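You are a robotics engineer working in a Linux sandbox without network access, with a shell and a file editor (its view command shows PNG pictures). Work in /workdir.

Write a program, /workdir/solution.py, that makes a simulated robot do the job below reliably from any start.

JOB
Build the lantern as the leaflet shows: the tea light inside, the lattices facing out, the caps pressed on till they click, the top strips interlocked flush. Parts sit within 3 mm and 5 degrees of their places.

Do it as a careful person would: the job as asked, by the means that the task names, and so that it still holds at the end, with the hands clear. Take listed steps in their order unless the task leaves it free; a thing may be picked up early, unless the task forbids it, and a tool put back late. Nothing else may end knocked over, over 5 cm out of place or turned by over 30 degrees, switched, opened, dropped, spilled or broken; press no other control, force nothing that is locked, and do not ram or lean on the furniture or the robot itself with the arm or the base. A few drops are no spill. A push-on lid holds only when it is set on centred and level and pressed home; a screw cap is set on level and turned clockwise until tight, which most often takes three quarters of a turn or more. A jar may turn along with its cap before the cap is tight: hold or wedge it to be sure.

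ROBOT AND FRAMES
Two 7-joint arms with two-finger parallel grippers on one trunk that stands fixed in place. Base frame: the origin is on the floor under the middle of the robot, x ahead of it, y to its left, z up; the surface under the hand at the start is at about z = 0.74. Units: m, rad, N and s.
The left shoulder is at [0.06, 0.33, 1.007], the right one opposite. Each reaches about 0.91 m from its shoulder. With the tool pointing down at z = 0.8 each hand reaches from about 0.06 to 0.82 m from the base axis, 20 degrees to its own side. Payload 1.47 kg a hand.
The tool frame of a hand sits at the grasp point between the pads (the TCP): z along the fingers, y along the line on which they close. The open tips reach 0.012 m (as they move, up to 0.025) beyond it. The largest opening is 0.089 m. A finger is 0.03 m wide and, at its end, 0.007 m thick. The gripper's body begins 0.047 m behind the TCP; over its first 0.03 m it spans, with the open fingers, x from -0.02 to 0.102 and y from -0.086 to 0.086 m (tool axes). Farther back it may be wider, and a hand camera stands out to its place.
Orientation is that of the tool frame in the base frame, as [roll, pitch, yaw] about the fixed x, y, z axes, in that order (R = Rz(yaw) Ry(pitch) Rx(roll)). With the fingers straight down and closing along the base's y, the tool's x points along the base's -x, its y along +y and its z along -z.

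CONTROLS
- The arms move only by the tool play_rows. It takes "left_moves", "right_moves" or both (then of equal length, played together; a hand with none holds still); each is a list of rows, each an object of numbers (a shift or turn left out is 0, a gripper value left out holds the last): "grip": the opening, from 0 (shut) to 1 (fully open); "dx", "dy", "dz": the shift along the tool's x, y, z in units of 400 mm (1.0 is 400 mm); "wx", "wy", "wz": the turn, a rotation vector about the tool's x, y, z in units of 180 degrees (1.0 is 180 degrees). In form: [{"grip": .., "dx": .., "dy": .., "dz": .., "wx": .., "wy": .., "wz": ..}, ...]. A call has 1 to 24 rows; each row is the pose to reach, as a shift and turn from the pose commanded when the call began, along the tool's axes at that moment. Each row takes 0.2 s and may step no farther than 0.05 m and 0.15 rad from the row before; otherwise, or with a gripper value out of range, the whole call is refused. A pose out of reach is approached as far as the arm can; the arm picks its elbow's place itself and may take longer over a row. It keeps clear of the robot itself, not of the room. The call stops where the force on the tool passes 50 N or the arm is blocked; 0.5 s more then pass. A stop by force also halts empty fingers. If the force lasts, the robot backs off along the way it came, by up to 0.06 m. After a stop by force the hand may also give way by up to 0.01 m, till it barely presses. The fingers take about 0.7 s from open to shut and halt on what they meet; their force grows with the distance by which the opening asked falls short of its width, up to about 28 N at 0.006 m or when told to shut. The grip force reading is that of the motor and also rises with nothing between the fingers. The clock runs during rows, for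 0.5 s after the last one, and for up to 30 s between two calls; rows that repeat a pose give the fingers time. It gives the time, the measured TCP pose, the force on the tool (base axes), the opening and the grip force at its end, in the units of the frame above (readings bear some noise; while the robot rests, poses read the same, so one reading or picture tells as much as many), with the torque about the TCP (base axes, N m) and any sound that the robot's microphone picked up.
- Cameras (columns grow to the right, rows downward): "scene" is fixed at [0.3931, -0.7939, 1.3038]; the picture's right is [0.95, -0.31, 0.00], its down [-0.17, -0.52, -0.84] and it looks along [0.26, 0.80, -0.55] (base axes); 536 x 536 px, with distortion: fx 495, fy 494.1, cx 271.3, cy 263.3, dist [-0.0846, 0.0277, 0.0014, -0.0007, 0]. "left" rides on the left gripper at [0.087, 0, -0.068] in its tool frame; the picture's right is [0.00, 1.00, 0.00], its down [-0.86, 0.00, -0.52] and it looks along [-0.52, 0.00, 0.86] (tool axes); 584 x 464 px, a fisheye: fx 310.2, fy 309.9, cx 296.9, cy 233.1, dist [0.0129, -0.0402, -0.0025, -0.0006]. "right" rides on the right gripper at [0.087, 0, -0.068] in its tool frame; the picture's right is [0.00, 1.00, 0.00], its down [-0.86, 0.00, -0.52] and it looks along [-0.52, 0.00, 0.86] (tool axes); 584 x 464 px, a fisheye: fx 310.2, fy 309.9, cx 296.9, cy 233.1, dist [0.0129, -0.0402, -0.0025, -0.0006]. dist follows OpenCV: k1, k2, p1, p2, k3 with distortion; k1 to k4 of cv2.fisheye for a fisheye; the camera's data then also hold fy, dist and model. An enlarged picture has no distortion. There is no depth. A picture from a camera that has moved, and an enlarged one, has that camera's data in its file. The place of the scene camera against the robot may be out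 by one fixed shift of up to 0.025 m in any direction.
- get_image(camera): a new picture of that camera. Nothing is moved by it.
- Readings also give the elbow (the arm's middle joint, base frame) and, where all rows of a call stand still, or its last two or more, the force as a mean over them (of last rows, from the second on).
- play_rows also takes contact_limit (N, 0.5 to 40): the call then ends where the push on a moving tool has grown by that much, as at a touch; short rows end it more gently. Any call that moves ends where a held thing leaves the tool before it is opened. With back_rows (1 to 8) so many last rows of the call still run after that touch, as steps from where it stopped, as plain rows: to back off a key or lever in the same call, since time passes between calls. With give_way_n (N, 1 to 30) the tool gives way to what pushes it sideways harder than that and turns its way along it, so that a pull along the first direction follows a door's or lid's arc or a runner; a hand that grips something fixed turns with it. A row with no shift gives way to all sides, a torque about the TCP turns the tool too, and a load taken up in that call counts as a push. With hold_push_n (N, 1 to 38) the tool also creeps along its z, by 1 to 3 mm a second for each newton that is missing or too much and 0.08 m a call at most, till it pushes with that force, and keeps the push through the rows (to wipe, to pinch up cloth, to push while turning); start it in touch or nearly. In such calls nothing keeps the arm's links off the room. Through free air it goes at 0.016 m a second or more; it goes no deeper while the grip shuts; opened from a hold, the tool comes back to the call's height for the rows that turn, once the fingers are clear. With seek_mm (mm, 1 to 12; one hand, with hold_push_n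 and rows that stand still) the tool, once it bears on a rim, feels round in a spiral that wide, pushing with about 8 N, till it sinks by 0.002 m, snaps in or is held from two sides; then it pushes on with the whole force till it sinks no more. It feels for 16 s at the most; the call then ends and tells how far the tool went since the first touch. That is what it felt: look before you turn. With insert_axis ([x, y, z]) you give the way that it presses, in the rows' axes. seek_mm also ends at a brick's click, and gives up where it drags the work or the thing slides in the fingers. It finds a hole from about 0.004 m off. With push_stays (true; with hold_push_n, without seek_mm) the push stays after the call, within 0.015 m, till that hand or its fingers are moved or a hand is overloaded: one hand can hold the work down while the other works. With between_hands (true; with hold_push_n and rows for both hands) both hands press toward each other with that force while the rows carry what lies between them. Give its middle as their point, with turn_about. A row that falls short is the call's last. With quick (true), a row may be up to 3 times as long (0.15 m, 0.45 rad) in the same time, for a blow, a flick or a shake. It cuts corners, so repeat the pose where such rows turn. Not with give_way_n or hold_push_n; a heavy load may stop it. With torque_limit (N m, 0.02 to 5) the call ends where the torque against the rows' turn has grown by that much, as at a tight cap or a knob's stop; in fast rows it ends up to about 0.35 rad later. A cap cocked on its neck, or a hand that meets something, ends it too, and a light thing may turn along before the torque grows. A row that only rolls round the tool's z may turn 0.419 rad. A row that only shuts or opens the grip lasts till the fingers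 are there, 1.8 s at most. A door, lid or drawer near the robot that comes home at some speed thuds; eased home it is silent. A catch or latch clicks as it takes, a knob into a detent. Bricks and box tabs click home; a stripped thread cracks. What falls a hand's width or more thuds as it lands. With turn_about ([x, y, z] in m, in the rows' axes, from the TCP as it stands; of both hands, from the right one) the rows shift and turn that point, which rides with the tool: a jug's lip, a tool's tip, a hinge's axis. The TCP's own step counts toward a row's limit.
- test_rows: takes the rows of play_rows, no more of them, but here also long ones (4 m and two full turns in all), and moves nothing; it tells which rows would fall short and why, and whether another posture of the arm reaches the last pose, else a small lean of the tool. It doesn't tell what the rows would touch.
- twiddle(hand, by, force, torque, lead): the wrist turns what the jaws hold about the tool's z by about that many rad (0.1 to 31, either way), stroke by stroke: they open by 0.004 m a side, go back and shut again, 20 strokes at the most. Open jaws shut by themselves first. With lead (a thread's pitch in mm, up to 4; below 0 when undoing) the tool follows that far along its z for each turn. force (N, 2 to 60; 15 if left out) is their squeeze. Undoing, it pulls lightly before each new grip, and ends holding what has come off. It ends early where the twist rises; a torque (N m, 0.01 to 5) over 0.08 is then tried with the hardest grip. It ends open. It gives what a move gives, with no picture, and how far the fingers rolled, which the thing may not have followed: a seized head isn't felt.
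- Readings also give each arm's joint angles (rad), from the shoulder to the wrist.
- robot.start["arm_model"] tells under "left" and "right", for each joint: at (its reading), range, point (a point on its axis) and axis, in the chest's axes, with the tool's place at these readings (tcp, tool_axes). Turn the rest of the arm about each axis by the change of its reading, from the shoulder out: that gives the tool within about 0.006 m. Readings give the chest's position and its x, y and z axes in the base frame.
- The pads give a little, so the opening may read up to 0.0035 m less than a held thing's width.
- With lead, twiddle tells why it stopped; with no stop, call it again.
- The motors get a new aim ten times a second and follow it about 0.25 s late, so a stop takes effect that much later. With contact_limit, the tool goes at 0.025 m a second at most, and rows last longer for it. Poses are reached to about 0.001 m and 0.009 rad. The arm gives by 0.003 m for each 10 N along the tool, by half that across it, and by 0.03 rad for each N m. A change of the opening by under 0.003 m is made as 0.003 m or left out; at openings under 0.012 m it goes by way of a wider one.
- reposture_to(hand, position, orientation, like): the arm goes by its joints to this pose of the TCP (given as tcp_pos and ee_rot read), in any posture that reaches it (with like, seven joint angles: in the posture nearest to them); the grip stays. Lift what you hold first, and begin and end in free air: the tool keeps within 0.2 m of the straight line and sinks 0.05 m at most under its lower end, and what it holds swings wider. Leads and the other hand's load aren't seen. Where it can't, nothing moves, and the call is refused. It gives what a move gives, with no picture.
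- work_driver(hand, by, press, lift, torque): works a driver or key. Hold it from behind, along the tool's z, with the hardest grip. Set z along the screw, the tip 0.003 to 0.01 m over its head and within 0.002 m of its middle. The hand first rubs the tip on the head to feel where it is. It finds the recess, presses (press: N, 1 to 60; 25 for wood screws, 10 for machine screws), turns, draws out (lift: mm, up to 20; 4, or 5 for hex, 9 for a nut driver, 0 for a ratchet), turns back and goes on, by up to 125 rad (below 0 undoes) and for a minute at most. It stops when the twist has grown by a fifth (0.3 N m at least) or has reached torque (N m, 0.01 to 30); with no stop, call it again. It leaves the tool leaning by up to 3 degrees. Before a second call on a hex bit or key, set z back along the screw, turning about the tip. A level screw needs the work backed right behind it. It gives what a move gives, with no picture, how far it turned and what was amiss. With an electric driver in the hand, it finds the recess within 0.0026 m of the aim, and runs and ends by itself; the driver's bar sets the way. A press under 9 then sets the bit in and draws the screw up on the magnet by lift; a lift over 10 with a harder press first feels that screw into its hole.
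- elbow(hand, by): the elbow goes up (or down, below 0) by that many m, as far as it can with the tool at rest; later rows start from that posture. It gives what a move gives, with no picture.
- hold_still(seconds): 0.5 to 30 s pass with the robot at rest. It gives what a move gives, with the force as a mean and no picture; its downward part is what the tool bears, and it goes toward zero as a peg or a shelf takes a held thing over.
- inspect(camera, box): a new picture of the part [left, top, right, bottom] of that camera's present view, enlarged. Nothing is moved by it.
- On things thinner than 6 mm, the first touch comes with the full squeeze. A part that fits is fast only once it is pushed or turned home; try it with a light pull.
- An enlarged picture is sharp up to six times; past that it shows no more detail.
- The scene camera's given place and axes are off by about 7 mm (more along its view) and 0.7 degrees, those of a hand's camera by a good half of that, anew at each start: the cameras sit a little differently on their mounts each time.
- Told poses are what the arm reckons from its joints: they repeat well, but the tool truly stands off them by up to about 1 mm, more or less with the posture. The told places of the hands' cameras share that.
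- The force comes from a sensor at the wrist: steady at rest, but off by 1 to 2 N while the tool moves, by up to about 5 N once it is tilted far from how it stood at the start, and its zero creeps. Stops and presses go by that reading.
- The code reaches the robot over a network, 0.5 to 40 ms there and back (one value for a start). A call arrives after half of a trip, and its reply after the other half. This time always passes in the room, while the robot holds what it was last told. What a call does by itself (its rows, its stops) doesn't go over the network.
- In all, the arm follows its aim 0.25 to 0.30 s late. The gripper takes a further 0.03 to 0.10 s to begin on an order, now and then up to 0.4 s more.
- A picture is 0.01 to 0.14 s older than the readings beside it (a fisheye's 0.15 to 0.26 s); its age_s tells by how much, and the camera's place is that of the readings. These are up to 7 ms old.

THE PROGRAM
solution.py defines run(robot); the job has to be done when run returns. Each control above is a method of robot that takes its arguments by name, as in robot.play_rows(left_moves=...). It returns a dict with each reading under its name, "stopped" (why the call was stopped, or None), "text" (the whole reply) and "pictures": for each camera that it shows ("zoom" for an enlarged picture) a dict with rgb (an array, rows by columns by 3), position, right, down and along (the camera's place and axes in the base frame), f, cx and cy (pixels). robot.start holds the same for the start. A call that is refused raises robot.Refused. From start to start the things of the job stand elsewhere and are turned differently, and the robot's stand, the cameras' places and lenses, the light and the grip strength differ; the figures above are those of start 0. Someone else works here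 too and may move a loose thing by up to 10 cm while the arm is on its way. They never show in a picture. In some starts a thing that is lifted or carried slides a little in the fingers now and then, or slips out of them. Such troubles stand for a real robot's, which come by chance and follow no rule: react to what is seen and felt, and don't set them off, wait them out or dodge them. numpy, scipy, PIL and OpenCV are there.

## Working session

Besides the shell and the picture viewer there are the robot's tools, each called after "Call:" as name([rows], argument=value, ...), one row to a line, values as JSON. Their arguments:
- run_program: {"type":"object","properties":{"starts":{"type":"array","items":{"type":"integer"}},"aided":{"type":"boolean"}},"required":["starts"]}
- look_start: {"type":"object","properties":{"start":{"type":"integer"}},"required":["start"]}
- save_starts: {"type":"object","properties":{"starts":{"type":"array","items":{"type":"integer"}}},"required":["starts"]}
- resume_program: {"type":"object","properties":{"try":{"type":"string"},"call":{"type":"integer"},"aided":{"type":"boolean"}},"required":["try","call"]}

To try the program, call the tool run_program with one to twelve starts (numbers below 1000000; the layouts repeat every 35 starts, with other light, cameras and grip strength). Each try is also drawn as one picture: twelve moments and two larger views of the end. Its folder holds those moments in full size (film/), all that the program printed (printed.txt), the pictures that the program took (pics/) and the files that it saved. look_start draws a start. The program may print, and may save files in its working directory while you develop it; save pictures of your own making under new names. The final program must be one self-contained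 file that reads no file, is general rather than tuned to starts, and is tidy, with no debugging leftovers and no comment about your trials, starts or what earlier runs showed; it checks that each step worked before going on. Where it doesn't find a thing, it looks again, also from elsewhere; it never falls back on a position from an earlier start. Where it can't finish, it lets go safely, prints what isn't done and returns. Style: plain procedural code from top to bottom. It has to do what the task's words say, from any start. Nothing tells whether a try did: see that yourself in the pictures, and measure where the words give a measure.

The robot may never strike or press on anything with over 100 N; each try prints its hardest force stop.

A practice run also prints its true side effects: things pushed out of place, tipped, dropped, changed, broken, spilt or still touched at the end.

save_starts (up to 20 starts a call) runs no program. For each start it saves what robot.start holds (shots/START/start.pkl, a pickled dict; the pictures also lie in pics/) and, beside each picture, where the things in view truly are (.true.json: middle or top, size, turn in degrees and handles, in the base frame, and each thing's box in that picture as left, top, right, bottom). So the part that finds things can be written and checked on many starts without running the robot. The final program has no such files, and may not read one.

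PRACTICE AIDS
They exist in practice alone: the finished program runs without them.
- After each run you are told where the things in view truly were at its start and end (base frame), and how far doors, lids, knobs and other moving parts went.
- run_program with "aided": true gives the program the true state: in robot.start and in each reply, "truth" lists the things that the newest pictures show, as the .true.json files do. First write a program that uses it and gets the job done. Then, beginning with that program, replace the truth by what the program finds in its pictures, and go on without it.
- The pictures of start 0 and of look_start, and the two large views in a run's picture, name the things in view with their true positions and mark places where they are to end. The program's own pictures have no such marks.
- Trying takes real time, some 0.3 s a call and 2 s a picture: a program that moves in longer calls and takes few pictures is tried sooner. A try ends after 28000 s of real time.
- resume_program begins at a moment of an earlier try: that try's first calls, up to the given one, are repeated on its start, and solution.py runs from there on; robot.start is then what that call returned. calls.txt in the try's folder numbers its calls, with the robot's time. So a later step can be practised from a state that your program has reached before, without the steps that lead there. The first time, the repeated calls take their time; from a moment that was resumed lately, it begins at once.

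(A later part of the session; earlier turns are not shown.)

```bash
cd /workdir; cat src/g_move.py src/h_look.py
```

```text
# ---------------------------------------------------------------- moving without touching

def tip_reach(width):
    """How far the finger tips stand beyond the TCP at this opening."""
    return 0.0253 - 0.055 + np.sqrt(0.055 ** 2 - (width / 2 - 0.0095) ** 2)


def gripper_boxes(width):
    w, tip = width / 2 / MM, tip_reach(width) / MM
    boxes = [box(-22, 22, -52, 52, -80, -47), box(-38, 38, -52, 52, -150, -80), box(-58, -35, -20, 20, -120, -80),
             box(76, 106, -16, 16, -95, -58), box(35, 100, -15, 15, -125, -80), box(-50, 50, -50, 50, -300, -150)]
    for s in (1, -1):
        boxes += [box(-15, 15, s * w, s * (w + 7), tip - 38, tip), box(-11, 11, s * w, s * (w + 15), tip - 50, tip - 8),
                  box(-11, 11, s * w, s * (w + 30), tip - 60, tip - 33), box(-11, 11, s * w, s * (w + 48), -85, tip - 48)]
    return boxes


def solid(part):
    return placed(part["pose"], SHAPES[part["kind"]]["boxes"])


def obstacles(*spared):
    """The boxes of all that stands on the table, and of the table itself."""
    boxes = [(level(0.8, 0, cell["table"] - 0.05), np.array([0.55, 1.5, 0.05]))] + cell["fixtures"]
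    for part in cell["parts"]:
        if not part.get("lost") and not any(part is other for other in spared):
            boxes += solid(part)
    return boxes


def gaps(poses, boxes, others):
    """For each pose, how far the boxes that ride with it stay from the other boxes (0.03 m at most)."""
    A, a = np.asarray(poses)[:, None] @ np.array([T for T, _ in boxes]), np.array([half for _, half in boxes])
    B, b = np.array([T for T, _ in others]), np.array([half for _, half in others])
    middles = np.einsum("mji,nkmj->nkmi", B[:, :3, :3], A[:, :, None, :3, 3] - B[:, :3, 3])
    rough = np.linalg.norm(np.maximum(abs(middles) - b, 0), axis=-1) - np.linalg.norm(a, axis=1)[:, None]
    n, k, m = np.nonzero(rough < 0.03)
    own = A[n, k, :3, :3].transpose(0, 2, 1) @ B[m, :3, :3]
    crossed = unit(np.cross(np.eye(3)[:, None], own[:, None])).reshape(-1, 9, 3)
    axes = np.concatenate([np.broadcast_to(np.eye(3), own.shape), own, crossed], axis=1)
    apart = abs(dot(axes, middles[n, k, m, None])) - dot(abs(axes), b[m, None]) - dot(abs(axes @ own.transpose(0, 2, 1)), a[k, None])
    result = np.full(len(A), 0.03)
    np.minimum.at(result, n, np.where(dot(axes, axes) > 0.5, apart, -1).max(axis=1, initial=-1))
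    return result


def room(hand, poses, width, others, load=()):
    """The clearance of the hand, its load and its wrist at each pose."""
    poses = np.asarray(poses)
    wrists = shifted(np.broadcast_to(np.eye(4), poses.shape), wrist_places(hand, poses)[0])
    return np.minimum(gaps(poses, gripper_boxes(width) + list(load), others), gaps(wrists, [box(*[-55, 55] * 3)], others))


def find_way(hand, start, goal, width, others, load):
    """Poses to pass on the way to the goal (the last of them), or None."""
    ends = np.array([start, goal])
    end_room, end_ease = room(hand, ends, width, others, load), ease(hand, ends)

    def free(stops, slack):
        poses = np.array([T for a, b in zip([start] + stops, stops) for T in between(hand, a, b, 0.012, 0.07)])
        if ease(hand, poses).min() < min(0.05, end_ease.min() - 0.02):
            return False
        from_ends = np.linalg.norm(poses[:, None, :3, 3] - ends[:, :3, 3], axis=-1)
        least = np.maximum(end_room - slack, np.minimum(end_room - 0.001, 0.0015))
        needed = np.minimum(0.018, (least + 0.2 * np.maximum(from_ends - 0.03 - 5 * slack, 0)).min(axis=1))
        return all((room(hand, poses[k::4], width, others, load) > needed[k::4]).all() for k in range(min(4, len(poses))))

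    def raised(T, height, spread):
        yaw, lean = yaw_and_lean(hand, T)
        inward = unit((cell["shoulder"][hand] - T[:3, 3]) * (1, 1, 0))
        place = np.r_[T[:2, 3], max(height, T[2, 3])] + spread * (0.1 * random.random() * inward + random.normal(0, 0.03, 3))
        return aim(place, yaw, lean * (1 - spread * random.random()) - spread * 0.4 * random.random() * inward[:2])

    random = np.random.default_rng(0)
    lowest = min(start[2, 3], goal[2, 3])
    ways = [[goal]] + [[raised(start, z, 0), raised(goal, z, 0), goal] for z in np.arange(lowest + 0.03, 1.15, 0.03)]
    ways += [[raised(start, z, spread), raised(goal, z, spread), goal]
             for spread in np.linspace(0.1, 1.5, 150) for z in [random.uniform(lowest, 1.17)]]
    return next((stops for slack in (0.001, 0.004, 0.012) for stops in ways if free(stops, slack)), None)


def load_of(hand):
    held = cell["held"].get(hand)
    return placed(held["grip"], SHAPES[held["kind"]]["boxes"]) if held else []


def go(hand, goal, width=None):
    """Take the hand to the goal through free air. Returns whether it got there."""
    start, held = cell["command"][hand], cell["held"].get(hand)
    stops = find_way(hand, start, goal, max(opening(hand), width or 0), obstacles(held), load_of(hand))
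    if stops is None:
        raise Trouble("no free way for the %s hand" % hand)
    stopped = play(hand, [T for a, b in zip([start] + stops, stops) for T in between(hand, a, b) + [b]], width)
    miss = to_vector(inverse(cell["command"][hand]) @ tool(hand))
    astray = np.linalg.norm(miss[:3]) > 0.008 or np.linalg.norm(miss[3:]) > 0.04
    cell["command"][hand] = cell["command"][hand] @ from_vector(miss * (1 if astray else 0.4))
    check_hold(hand)
    return not stopped and not astray


def winding(hand):
    """How far the shoulder's first joint is turned from the middle of its range."""
    return abs(cell["reading"][hand + "_joint angles"][0])


def park(hand):
    """Take the hand out to the side, and unwind its shoulder there if need be."""
    T = PARKED[hand]
    if np.linalg.norm(tool(hand) - T) > 0.1:
        go(hand, T)
    if winding(hand) > 1.0 or np.linalg.norm(tool(hand) - T) > 0.1:
        print("  unwind", hand, cell["reading"][hand + "_joint angles"])
        side = 1 if hand == "left" else -1
        call("reposture_to", hand=hand, position=T[:3, 3].tolist(), orientation=Rotation.from_matrix(T[:3, :3]).as_euler("xyz").tolist(),
             like=[0, -0.4, 0.65 * side, 1.9, 0.25 * side, 1.55, 0])
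        cell["command"][hand] = tool(hand)
        print("  now", cell["reading"][hand + "_joint angles"], cell["reading"]["time_s"])
        check_hold(hand)


def travel(hand, goal, width=None):
    """Take the hand to the goal, with the other one out of the way."""
    park(HANDS[hand == "left"])
    for again in (False, True):
        if again or winding(hand) > 1.6:
            park(hand)
        if go(hand, goal, width):
            return
    raise Trouble("the %s hand does not get there" % hand)


def nudge(hand, change):
    """Move the hand a little, by a shift and turn in the base frame."""
    goal = change @ cell["command"][hand]
    play(hand, between(hand, cell["command"][hand], goal, 0.012, 0.05) + [goal])
    check_hold(hand)


def feel(hand, shift, force, step=0.005):
    """Go straight on by the shift, in steps that long, and stop at a touch of that force. Returns whether there was one."""
    count = int(np.linalg.norm(shift) / step) + 1
    stopped = play(hand, [shifted(cell["command"][hand], shift * (k + 1) / count) for k in range(count)], contact_limit=force)
    check_hold(hand)
    return bool(stopped)


def set_opening(hand, width):
    play(hand, [cell["command"][hand]], width)


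def check_hold(hand):
    """Keep track of the held part, and notice if it has left the fingers."""
    part = cell["held"].get(hand)
    if part:
        part["pose"] = tool(hand) @ part["grip"]
        if opening(hand) < part["thickness"] - 4 * MM or "held thing" in (cell["reading"]["stopped"] or ""):
            del cell["held"][hand]
            part["lost"] = True
            raise Trouble("the %s is not in the fingers" % part["kind"])


PARKED = {"left": aim((0.33, 0.6, 1.12), np.pi + 0.7), "right": aim((0.33, -0.6, 1.12), np.pi - 0.7)}


# ---------------------------------------------------------------- looking

# Where the left hand surveys the table from: x, y, z, yaw in degrees, lean along x and y. The right hand mirrors them.
SURVEY = [(0.38, 0.54, 1.10, 0, 0.55, 0), (0.58, 0.56, 1.06, 100, 0.1, 0), (0.68, 0.46, 1.10, 0, 0.55, 0),
          (0.60, 0.30, 1.08, 80, 0.3, 0.35), (0.66, 0.18, 1.10, 0, 0.55, 0), (0.52, 0.14, 1.06, -100, 0, 0),
          (0.42, 0.16, 1.10, -100, 0, -0.5), (0.45, 0.33, 1.06, 0, -0.1, 0)]
KIT = {"base": 1, "light": 1, "post": 4, "panel": 4, "frame": 1, "cap": 4, "lower strip": 4}


def begin(robot):
    start = robot.start
    cell.update(robot=robot, reading=start, table=0.74, parts=[], fixtures=[], held={}, snaps=0, surveys=0, green=(-0.2, -0.1, 4.8),
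                shoulder={}, mount={}, camera_fix={}, command={}, lens=start["pictures"])
    for hand in HANDS:
        cell["shoulder"][hand] = np.array(start["chest position"]) + start["arm_model"][hand]["point"][0]
        cell["command"][hand] = tool(hand)
    for hand in HANDS:
        centre_wrist(hand)
        play(hand, between(hand, cell["command"][hand], PARKED[hand]), FULL_OPENING)


def centre_wrist(hand):
    """Rise clear of the table and roll the tool to the middle of the last joint's range."""
    model = cell["robot"].start["arm_model"][hand]
    roll = -cell["reading"][hand + "_joint angles"][6] * np.sign(np.dot(model["axis"][6], model["tool_axes"][2]))
    start = cell["command"][hand]
    rise = max(0.0, 1.09 - start[2, 3])
    play(hand, [shifted(start, UP * rise * f) for f in np.linspace(0.2, 1, 5)]
         + [shifted(start, UP * rise) @ level(0, 0, 0, roll * f) for f in np.linspace(0, 1, 16)[1:]])


def survey():
    """Picture the whole table with both hands, each time from other places, and set their cameras right by these pictures."""
    pictures, tables = [], []
    wander = np.random.default_rng(cell["surveys"]).uniform(-1, 1, 3) * (0.02, 0.03, 15) * (cell["surveys"] > 0)
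    cell["surveys"] += 1
    for hand, side in (("right", -1), ("left", 1)):
        own, mounts = [], []
        for x, y, z, yaw, lean_x, lean_y in np.array(SURVEY) + (wander[0], wander[1], 0, wander[2], 0, 0):
            travel(hand, aim((x, 0.065 + side * (y - 0.065), z), np.pi + side * yaw * DEG, (lean_x, side * lean_y)), FULL_OPENING)
            own.append(call("get_image", camera=hand)["pictures"][hand])
            own[-1]["screens"] = finger_screens(tool(hand), opening(hand))
            mounts.append(to_vector(inverse(tool(hand)) @ told_camera(own[-1])))
        cell["mount"][hand] = from_vector(np.mean(mounts, axis=0))
        cell["camera_fix"][hand], table = calibrate(own, cell["table"])
        pictures += own
        tables.append(table)
    if not cell["parts"]:
        cell["table"] = np.mean(tables)
    return pictures


def take_stock():
    """List what stands on the table."""
    pictures = survey()
    cell["parts"], cell["fixtures"], cell["racks"] = find_things(pictures)
    missing = [kind for kind, count in KIT.items() for _ in range(count - len(of_kind(kind)))]
    if missing and (cell["surveys"] < 3 or not all(of_kind(kind) for kind in KIT)):
        raise Trouble("not seen: " + ", ".join(missing))
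    cell["colours"] = learn_colours(pictures)
    for strip in of_kind("lower strip"):
        tell_notches(strip, pictures)
    for post in of_kind("post"):
        tell_grooves(post, pictures)
    faces = [np.concatenate([roughness(panel, side, pictures) for panel in of_kind("panel")]) for side in (-1, 1)]
    cell["roughness"] = np.mean([values.mean() for values in faces if len(values)])
    for panel in of_kind("panel"):
        tell_lattice(panel, pictures)
    cell["parts"] += [dict(kind=kind, pose=the_base()["pose"], lost=True) for kind in missing]


def finger_screens(T, width):
    """The pieces of a hand that stand in its own camera's view."""
    boxes = gripper_boxes(width)
    return placed(T, boxes[:1] + boxes[6:], 0.8 * MM)


def corners(boxes):
    signs = np.array(list(itertools.product((-1, 1), repeat=3)))
    return np.concatenate([apply(T, signs * half) for T, half in boxes])


def look(hand, points):
    """A picture from the hand's camera as it stands, enlarged as far as these points allow."""
    lens = cell["lens"][hand]
    told, fix = tool(hand) @ cell["mount"][hand], cell["camera_fix"][hand]
    local = apply(inverse(told @ fix), points)
    uv, size = pixels(lens, local), np.array(lens["rgb"].shape[1::-1])
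    spare = np.minimum(lens["f"] * 0.01 / np.linalg.norm(local, axis=1)[:, None], 30)
    low, high = np.maximum((uv - spare).min(axis=0), 0), np.minimum((uv + spare).max(axis=0), size)
    half = max((high - low).max() / 2, 70)
    if half > 200:
        picture = call("get_image", camera=hand)["pictures"][hand]
    else:
        middle = np.clip((low + high) / 2, half, size - half)
        picture = call("inspect", camera=hand, box=np.r_[middle - half, middle + half].astype(int).tolist())["pictures"]["zoom"]
    told[:3, 3] = picture["position"]
    picture["camera"] = told @ fix @ inverse(told) @ told_camera(picture)
    picture["tool"] = told @ inverse(cell["mount"][hand])
    picture["screens"] = finger_screens(picture["tool"], opening(hand))
    return picture


def screens_for(picture, *parts):
    """All that may hide some of these parts."""
    close = [other for other in cell["parts"] if not other.get("lost") and not any(other is part for part in parts)
             and np.linalg.norm(other["pose"][:2, 3] - parts[0]["pose"][:2, 3]) < 0.25]
    return picture.get("screens", []) + [B for other in close for B in solid(other)] + cell["fixtures"]


def best_fit(picture, form, guess, spread, screens, pivot=None):
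    """Fit a shape near the guess, and search ever more widely as long as it matches badly. Returns its pose and match."""
    T, match = fit_shape(picture, form, guess, spread, screens, pivot, search=False)
    for scale, good in ((1, 0.97), (2.5, 0.8)):
        if match < good:
            other, other_match = fit_shape(picture, form, guess, scale * np.array(spread), screens, pivot)
            if other_match > match + 0.02 * scale:
                T, match = other, other_match
    trace(picture, form, screens, guess, T, match, pivot)
    return T, match


def better_fit(picture, form, T, match, guesses, spread, screens, pivot=None):
    """The pose and match given, unless a fit from one of the other guesses is clearly better."""
    for guess in guesses:
        other, other_match = fit_shape(picture, form, guess, spread, screens, pivot)
        if other_match > match + 0.04:
            T, match = other, other_match
    trace(picture, form, screens, guesses[0], T, match, pivot)
    return T, match


def trace(*a):
    pass


def showing(part, pictures):
    """The pictures that have the part in view, the nearest first."""
    middle = corners(solid(part)).mean(0)
    return sorted((picture for picture in pictures if inside(picture, project(picture, middle), 40)),
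                  key=lambda picture: np.linalg.norm(picture["camera"][:3, 3] - middle))


def tell_notches(part, pictures):
    """Weigh up whether a strip's notches face up or down. Returns whether that changed the belief."""
    if not part["kind"].endswith("strip"):
        return False
    for picture in showing(part, pictures)[:6]:
        screens = screens_for(picture, part)
        T, _ = fit_shape(picture, SHAPES[part["kind"]], part["pose"], (1.5, 1.5, 0.5, 0.2, 0.2, 1), screens, search=False)
        for kind, sign in (("lower strip", 1), ("upper strip", -1)):
            tried, _ = fit_shape(picture, SHAPES[kind], T, (0.7, 0.7, 0.3, 0.1, 0.1, 0.3), screens, search=False)
            points, normals, weights = visible_edges(picture, SHAPES[kind], tried, screens)
            if len(points):
                part["notches"] = part.get("notches", 0) + sign * (edges_found(picture, apply(tried, points), normals) - 0.6) @ weights
    before, part["kind"] = part["kind"], "lower strip" if part.get("notches", 0) >= 0 else "upper strip"
    print("  side", part["kind"], round(part.get("notches", 0)))
    return part["kind"] != before


def groove_votes(post, picture):
    """For each face of the post: above 0 if the picture shows a dark groove along it, below 0 if it shows none."""
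    screens, eye, votes = screens_for(picture, post), picture["camera"][:3, 3], np.zeros(4)
    T, _ = fit_shape(picture, SHAPES["post"], post["pose"], (1.5, 1.5, 0.5, 0.2, 0.2, 1), screens, search=False)
    grey = np.log(picture["rgb"].astype(np.float32).mean(2) + 8)
    z, y = np.mgrid[120:18:-2.0, -8:8.1:0.5]
    for k in range(4):
        face = T @ level(0, 0, 0, k * np.pi / 2)
        points = apply(face, np.dstack([np.full_like(y, 11), y, z]) * MM)
        uv, sight = project(picture, points), unit(eye - points[25, 16]) @ face[:3, :3]
        rows = (inside(picture, uv) & ~hidden(eye, points.reshape(-1, 3), screens).reshape(y.shape)).all(axis=1)
        if sight[0] > max(0.1, 0.58 * abs(sight[1])) and rows.sum() >= 12:
            profile = np.median(from_above(picture, grey, points, 0)[rows], axis=0)
            darker = min(profile[:7].mean(), profile[-7:].mean()) - profile[9:-9].min()
            width = abs(np.linalg.det([uv[25, -1] - uv[25, 0], unit(uv[30, 16] - uv[20, 16])]))
            votes[k] = np.clip((darker - 0.21) / 0.1, -1 if width > 9 else 0, 2)
    return votes


def tell_grooves(post, pictures):
    """Find which way a post's grooves face; where the pictures leave a doubt, look at the faces in question."""
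    votes = sum((groove_votes(post, picture) for picture in showing(post, pictures)), np.zeros(4))
    for attempt in range(4):
        margins = votes[:2] - votes[2:]
        print("  grooves", votes)
        if abs(margins).min() >= 1.9:
            break
        face = np.argmin(abs(margins))
        outward = post["pose"][:3, :3] @ turn(UP * (face * np.pi / 2 + 0.5 * (-1) ** attempt))[:, 0]
        outward *= np.sign(3 * outward[2] + (-outward[0] if attempt < 2 else outward[0]))
        hand = view_from(apply(post["pose"], UP * 0.08), 0.24, -outward - UP * 0.9)
        votes += 2 * groove_votes(post, look(hand, corners(solid(post))))
    post["pose"] = post["pose"] @ level(0, 0, 0, np.argmax(votes + np.roll(votes, -1)) * np.pi / 2)
    print("  post", np.argmax(votes + np.roll(votes, -1)))


def roughness(panel, side, pictures):
    """How full of edges the pictures show points on that face of a panel."""
    points = apply(panel["pose"], np.array([(x, 3.2 * side, z) for x in range(-36, 37, 6) for z in range(24, 112, 6)]) * MM)
    values = []
    for picture in pictures:
        eye, uv = picture["camera"][:3, 3], project(picture, points)
        shown = inside(picture, uv) & (unit(eye - points) @ panel["pose"][:3, 1] * side > 0.3)
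        column, row = uv[shown & ~hidden(eye, points, screens_for(picture, panel))].astype(int).T
        values.append(edge_maps(picture)[1][:, row, column].sum(0))
    return np.concatenate(values)


def tell_lattice(panel, pictures):
    """Find which side of a panel has the lattice: it is full of edges, and the paper side is smooth."""
    front, back = (roughness(panel, side, pictures) - cell["roughness"] for side in (-1, 1))
    print("  lattice", round(front.sum()), len(front), round(back.sum()), len(back), cell["roughness"])
    if front.sum() < back.sum():
        panel["pose"] = panel["pose"] @ level(0, 0, 0, np.pi)


def view_from(point, distance, wanted, hands=HANDS):
    """Bring a camera to look at the point, as nearly along the wanted direction as the arms allow. Returns the hand."""
    options = []
    for hand in hands:
        mount = cell["mount"][hand]
        poses = np.array([aim((0, 0, 0), yaw, lean * np.array([np.cos(way), np.sin(way)]))
                          for yaw in np.arange(24) * np.pi / 12 for lean in (0.0, 0.2, 0.4, 0.6) for way in np.arange(8) * np.pi / 4])
        cameras = poses @ mount
        poses = shifted(poses, point - distance * cameras[:, :3, 2] - cameras[:, :3, 3])
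        moves = np.linalg.norm(poses[:, :3] - cell["command"][hand][:3], axis=(1, 2))
        eases = ease(hand, poses)
        scores = 0.1 * np.minimum(eases, 1) - np.linalg.norm(cameras[:, :3, 2] - unit(np.array(wanted)), axis=1) - 0.05 * moves
        options += [(score, hand, T) for score, T, e in zip(scores, poses, eases) if e > 0.1]
    others = obstacles()
    screens = [B for B in others if gaps([pose(point)], [box(*[-1, 1] * 3)], [B])[0] > 0.008]
    for _, hand, T in sorted(options, key=lambda option: -option[0]):
        if room(hand, [T], FULL_OPENING, others)[0] > 0.02 and not hidden((T @ cell["mount"][hand])[:3, 3], point[None], screens)[0]:
            travel(hand, T, FULL_OPENING)
            return hand
    raise Trouble("no place to look from")
```

```bash
cd /workdir; cat src/i_plan.py src/z_run.py
```

```text
# ---------------------------------------------------------------- choosing a grasp

def places(kind):
    """Where a part of this kind belongs, in the base's axes: (name of the place, pose), with every turn that is as good."""
    quarter = [level(0, 0, 0, k * np.pi / 2) for k in range(4)]
    any_turn = np.arange(12) * np.pi / 6
    if kind == "light":
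        return [(0, level(0, 0, 16 * MM, yaw)) for yaw in any_turn]
    if kind == "post":
        return [(k, quarter[k] @ level(-55 * MM, -55 * MM, 22 * MM)) for k in range(4)]
    if kind == "panel":
        return [(k, quarter[k] @ level(0, -55 * MM, 22 * MM)) for k in range(4)]
    if kind == "frame":
        return [(0, quarter[k] @ level(0, 0, 147 * MM)) for k in range(4)]
    if kind == "cap":
        return [(k, quarter[k] @ level(-55 * MM, -55 * MM, 161 * MM, yaw)) for k in range(4) for yaw in any_turn]
    return [(k, quarter[k] @ level(0, -21 * MM, 153 * MM, yaw)) for k in range(4) for yaw in (0, np.pi)]


def free_places(kind):
    taken = [part["place"] for part in seated() if part["kind"] == kind]
    if kind.endswith("strip"):
        lower = [part["place"] for part in seated() if part["kind"] == "lower strip"]
        if lower:
            taken += [k for k in range(4) if (k % 2 == lower[0] % 2) == (kind == "upper strip")]
    return [(name, seat) for name, seat in places(kind) if name not in taken]


def seated():
    return [part for part in cell["parts"] if "seat" in part]


def of_kind(kind):
    return [part for part in cell["parts"] if part["kind"] == kind]


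def pinch(point, yaw, tilt, thickness, across=0.0, depth=0.0):
    """A grasp in the part's axes, with the pads' spot (across, depth behind their tips) at the point. Lengths in mm."""
    T = aim((0, 0, 0), yaw, -tilt * np.array([np.cos(yaw), np.sin(yaw)]))
    spot = np.array([across * MM, 0, tip_reach(thickness * MM) - depth * MM])
    T = shifted(T, np.array(point) * MM - T[:3, :3] @ spot)
    return dict(pose=T, closing=T, thickness=thickness * MM, width=thickness * MM + 2 * SPARE, cost=tilt if tilt > 0 else -1.5 * tilt)


def askew(grasp, point, roll, swivel):
    """The grasp begun with the hand rolled or swivelled about the point, for more reach; the part turns to match as the fingers shut."""
    closing = pose(np.array(point) * MM, turn((roll, 0, swivel))) @ pose(-np.array(point) * MM) @ grasp["pose"]
    return dict(grasp, closing=closing, width=grasp["width"] + 0.044 * abs(np.tan(swivel)), cost=grasp["cost"] + 0.4 + abs(roll) + abs(swivel))


def low_pinch(x, y, lowest, yaw, tilt, thickness, aside=0.0):
    """A grasp whose lowest finger corner is at that height; when tilted, the pads take the part nearer to that corner."""
    across = -aside * np.clip(tilt / (25 * DEG), -1, 1)
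    return pinch((x, y, lowest + 15 * abs(np.sin(tilt)) + across * np.sin(tilt)), yaw, tilt, thickness, across)


def grasps(kind):
    tilts = np.array([0, 10, 20, 30, 40, 45, 50, 55, -10, -20, -30]) * DEG
    half_turns, quarter_turns, any_turn = (np.arange(n) * 2 * np.pi / n for n in (2, 4, 24))
    if kind == "light":
        return [low_pinch(0, 0, 9, yaw, tilt, 38, 8) for yaw in any_turn for tilt in tilts]
    if kind == "cap":
        return [low_pinch(0, 0, 3, yaw, tilt, 20, 9) for yaw in any_turn for tilt in tilts]
    if kind == "post":
        return [pinch((0, 0, 103), yaw, tilt, 22, depth=19) for yaw in quarter_turns for tilt in tilts]
    if kind == "panel":
        square = [pinch((0, 0, 103), yaw, tilt, 6, depth=19) for yaw in half_turns for tilt in tilts]
        return square + [askew(grasp, (0, 0, 103), roll * DEG, 0) for grasp in square for roll in (-3, 3)]
    if kind == "frame":
        return [low_pinch(56 * np.cos(side), 56 * np.sin(side), 2.5, side + np.pi / 2 + yaw, tilt, 28)
                for side in quarter_turns for yaw in half_turns for tilt in tilts[abs(tilts) < 25 * DEG]]
    choices = []
    for x, yaw, tilt, swivel in itertools.product((0, -40, 40), half_turns, tilts, (0, -15, 15, -30, 30, -45, 45)):
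        grasp = low_pinch(x, 0, 3, yaw, tilt, 8, 3)
        grasp["cost"] += 0.35 * (x != 0)
        if not swivel or not x:
            choices.append(askew(grasp, (x, 0, 0), 0, swivel * DEG) if swivel else grasp)
    return choices


def grip_spots(kind):
    """Where any two fingers can take a part: a point (mm), the line on which they close, and the thickness there."""
    x, y = np.eye(3)[:2]
    if kind in ROUND:
        point, thickness = ((0, 0, 9), 38) if kind == "light" else ((0, 0, 6), 20)
        return [(point, turn(UP * a) @ x, thickness) for a in np.arange(12) * np.pi / 12]
    if kind == "post":
        return [(z * UP + aside * np.cross(line, UP), line, 22) for line in (x, y) for aside in (-6, 0, 6) for z in (65, 103)]
    if kind == "panel":
        return [((u, 0, z), y, 6) for u in (-36, 0, 36) for z in (14, 62, 110)]
    if kind == "frame":
        return [(56 * line + 7 * UP, line, 28) for line in (x, -x, y, -y)]
    return [((u, 0, 8), line, thickness) for u in (0, -40, 40) for line, thickness in ((y, 8), (UP, 16))]


def any_grasps(kind):
    """Grasps from every side, for a part that has fallen. A round one may also be let go tilted, to settle by itself."""
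    choices, middle = [], middle_of(kind)
    for (point, line, thickness), sign in itertools.product(grip_spots(kind), (1, -1)):
        first = unit(np.cross(line, UP if abs(line[2]) < 0.5 else (1, 0, 0)))
        tried = []
        for angle, depth, across in itertools.product(np.arange(36) * 10 * DEG, (2.5, 5, 9, 14), (0, -8, 8)):
            fingers = turn(line * angle) @ first
            axes = np.c_[np.cross(sign * line, fingers), sign * line, fingers]
            T = pose(np.array(point) * MM - axes @ (across * MM, 0, tip_reach(thickness * MM) - depth * MM), axes)
            cost = 1 / depth + 0.01 * abs(across) + 2 * np.linalg.norm(np.array(point) * MM - middle)
            tried.append(dict(pose=T, closing=T, thickness=thickness * MM, width=thickness * MM + 2 * SPARE, cost=cost))
        clear = gaps([grasp["pose"] for grasp in tried], gripper_boxes(thickness * MM + 2 * SPARE), SHAPES[kind]["boxes"]) > 4 * MM
        choices += itertools.compress(tried, clear)
    for grasp, tilt in itertools.product(choices * (kind in ROUND), (-25, 25)):
        tilted = pose(middle + UP * 0.007, turn(grasp["pose"][:3, 1] * tilt * DEG)) @ pose(-middle) @ grasp["pose"]
        choices.append(dict(grasp, pose=tilted, cost=grasp["cost"] + 0.2))
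    return choices


# For each kind, in m: how far it rises to come free where it stood, and how far it sinks into its place.
LIFT = {"post": 0.022, "panel": 0.022}
SINK = {"light": 0.006, "post": 0.013, "panel": 0.125, "frame": 0.025, "cap": 0.011, "lower strip": 0.008, "upper strip": 0.016}
HOVER, BACK_OFF, SPARE = 0.012, 0.04, 0.007


def approach_height(kind):
    """How high over its place a part arrives; a panel has to clear the posts' pins as well."""
    return SINK[kind] + HOVER + (0.023 if kind == "panel" else 0)


def backed_off(T, by=BACK_OFF):
    return shifted(T, -by * T[..., :3, 2])


def clear_to_grip(hand, T, grasp, width, others, rise):
    """Whether the fingers, open that far, get to the pose and away, and the shut ones get that far up from it."""
    return (room(hand, [backed_off(T, BACK_OFF * f) for f in (0, 0.25, 0.5, 0.75, 1)], width, others).min() > 1.5 * MM
            and room(hand, [shifted(T, UP * rise * f) for f in (0.3, 0.6, 1)], grasp["thickness"], others).min() > 1.5 * MM)


def clear_to_turn(part, grasp, others):
    """Whether the part has room to turn as the fingers shut on it."""
    swing = to_vector(grasp["closing"] @ inverse(grasp["pose"]))
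    clear = gaps([part["pose"] @ from_vector(f * swing) for f in np.linspace(0, 1, 5)], SHAPES[part["kind"]]["boxes"], others[1:])
    return clear[0] < 0 or clear.min() > min(clear[0], 6 * MM) - 1 * MM


def above_table(poses, width):
    """Whether the gripper stays over the table's height at these poses."""
    return (poses[..., 2, :3] @ corners(gripper_boxes(width)).T).min(axis=-1) + poses[..., 2, 3] > cell["table"] + 1.5 * MM


def plan(part, targets, rise, others=None, choices=None):
    """The best hand, grasp and target (its number) for taking the part to one of the target poses, or None."""
    patience = 40 if choices else 2000
    choices, lift = choices or grasps(part["kind"]), LIFT.get(part["kind"], 0.01)
    picks = part["pose"] @ np.array([grasp["closing"] for grasp in choices])
    usable = (picks[:, 2, 2] < -0.45) & above_table(picks, choices[0]["thickness"])
    choices, picks = list(itertools.compress(choices, usable)), picks[usable]
    if not choices:
        return None
    puts = np.array(targets)[:, None] @ np.array([grasp["pose"] for grasp in choices])
    t, g = np.nonzero(puts[..., 2, 2] < -0.45)
    usable = above_table(puts[t, g], choices[0]["thickness"])
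    t, g = t[usable], g[usable]
    costs, options = np.array([grasp["cost"] for grasp in choices]), []
    for hand in HANDS:
        at_pick = np.min([ease(hand, T) for T in (picks, backed_off(picks), shifted(picks, UP * lift))], axis=0)[g]
        at_put = np.min([ease(hand, T) for T in (puts[t, g], backed_off(puts[t, g]), shifted(puts[t, g], UP * rise))], axis=0)
        scores = 0.6 * np.minimum(at_pick, 0.4) + 0.6 * np.minimum(at_put, 0.6) + 0.02 * np.minimum(at_put + at_pick, 3) - costs[g]
        options += [(scores[k], hand, g[k], t[k]) for k in np.flatnonzero(np.minimum(at_pick, at_put) > 0)]
    others, can_pick, misses = others or obstacles(part), {}, 0
    for score, hand, g, t in sorted(options, reverse=True):
        grasp = choices[g]
        if (hand, g) not in can_pick:
            can_pick[hand, g] = clear_to_grip(hand, picks[g], grasp, grasp["width"], others, lift) and clear_to_turn(part, grasp, others)
        if can_pick[hand, g] and clear_to_grip(hand, puts[t, g], grasp, grasp["thickness"] + 2 * SPARE, others, rise):
            return dict(hand=hand, grasp=grasp, target=t, score=score)
        misses += can_pick[hand, g]
        if misses > patience:
            break
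    return None


# ---------------------------------------------------------------- the job

def tidy_up():
    """Empty the hands, and find the parts that have gone astray."""
    for hand in list(cell["held"]):
        put_back(hand)
    if any(part.get("lost") for part in cell["parts"]):
        find_again()


def attempt(step, *arguments):
    """Do a step. After a trouble, tidy up and try it anew."""
    for _ in range(5):
        try:
            tidy_up()
            return step(*arguments)
        except Trouble as trouble:
            print("Trouble:", trouble)
    raise Trouble("gave up on %s" % step.__name__.replace("_", " "))


def run(robot):
    begin(robot)
    try:
        attempt(take_stock)
        attempt(set_base)
        for kind in SINK:
            for _ in range(25):
                if free_places(kind):
                    attempt(fit_next, kind)
            if free_places(kind):
                raise Trouble("not every %s is in its place" % kind)
            if kind == "cap":
                for cap in of_kind("cap"):
                    attempt(press_cap, cap)
        print("The lantern is built.")
    except Trouble as trouble:
        print("The lantern is not finished:", trouble)
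    for hand in HANDS:
        park(hand)
```

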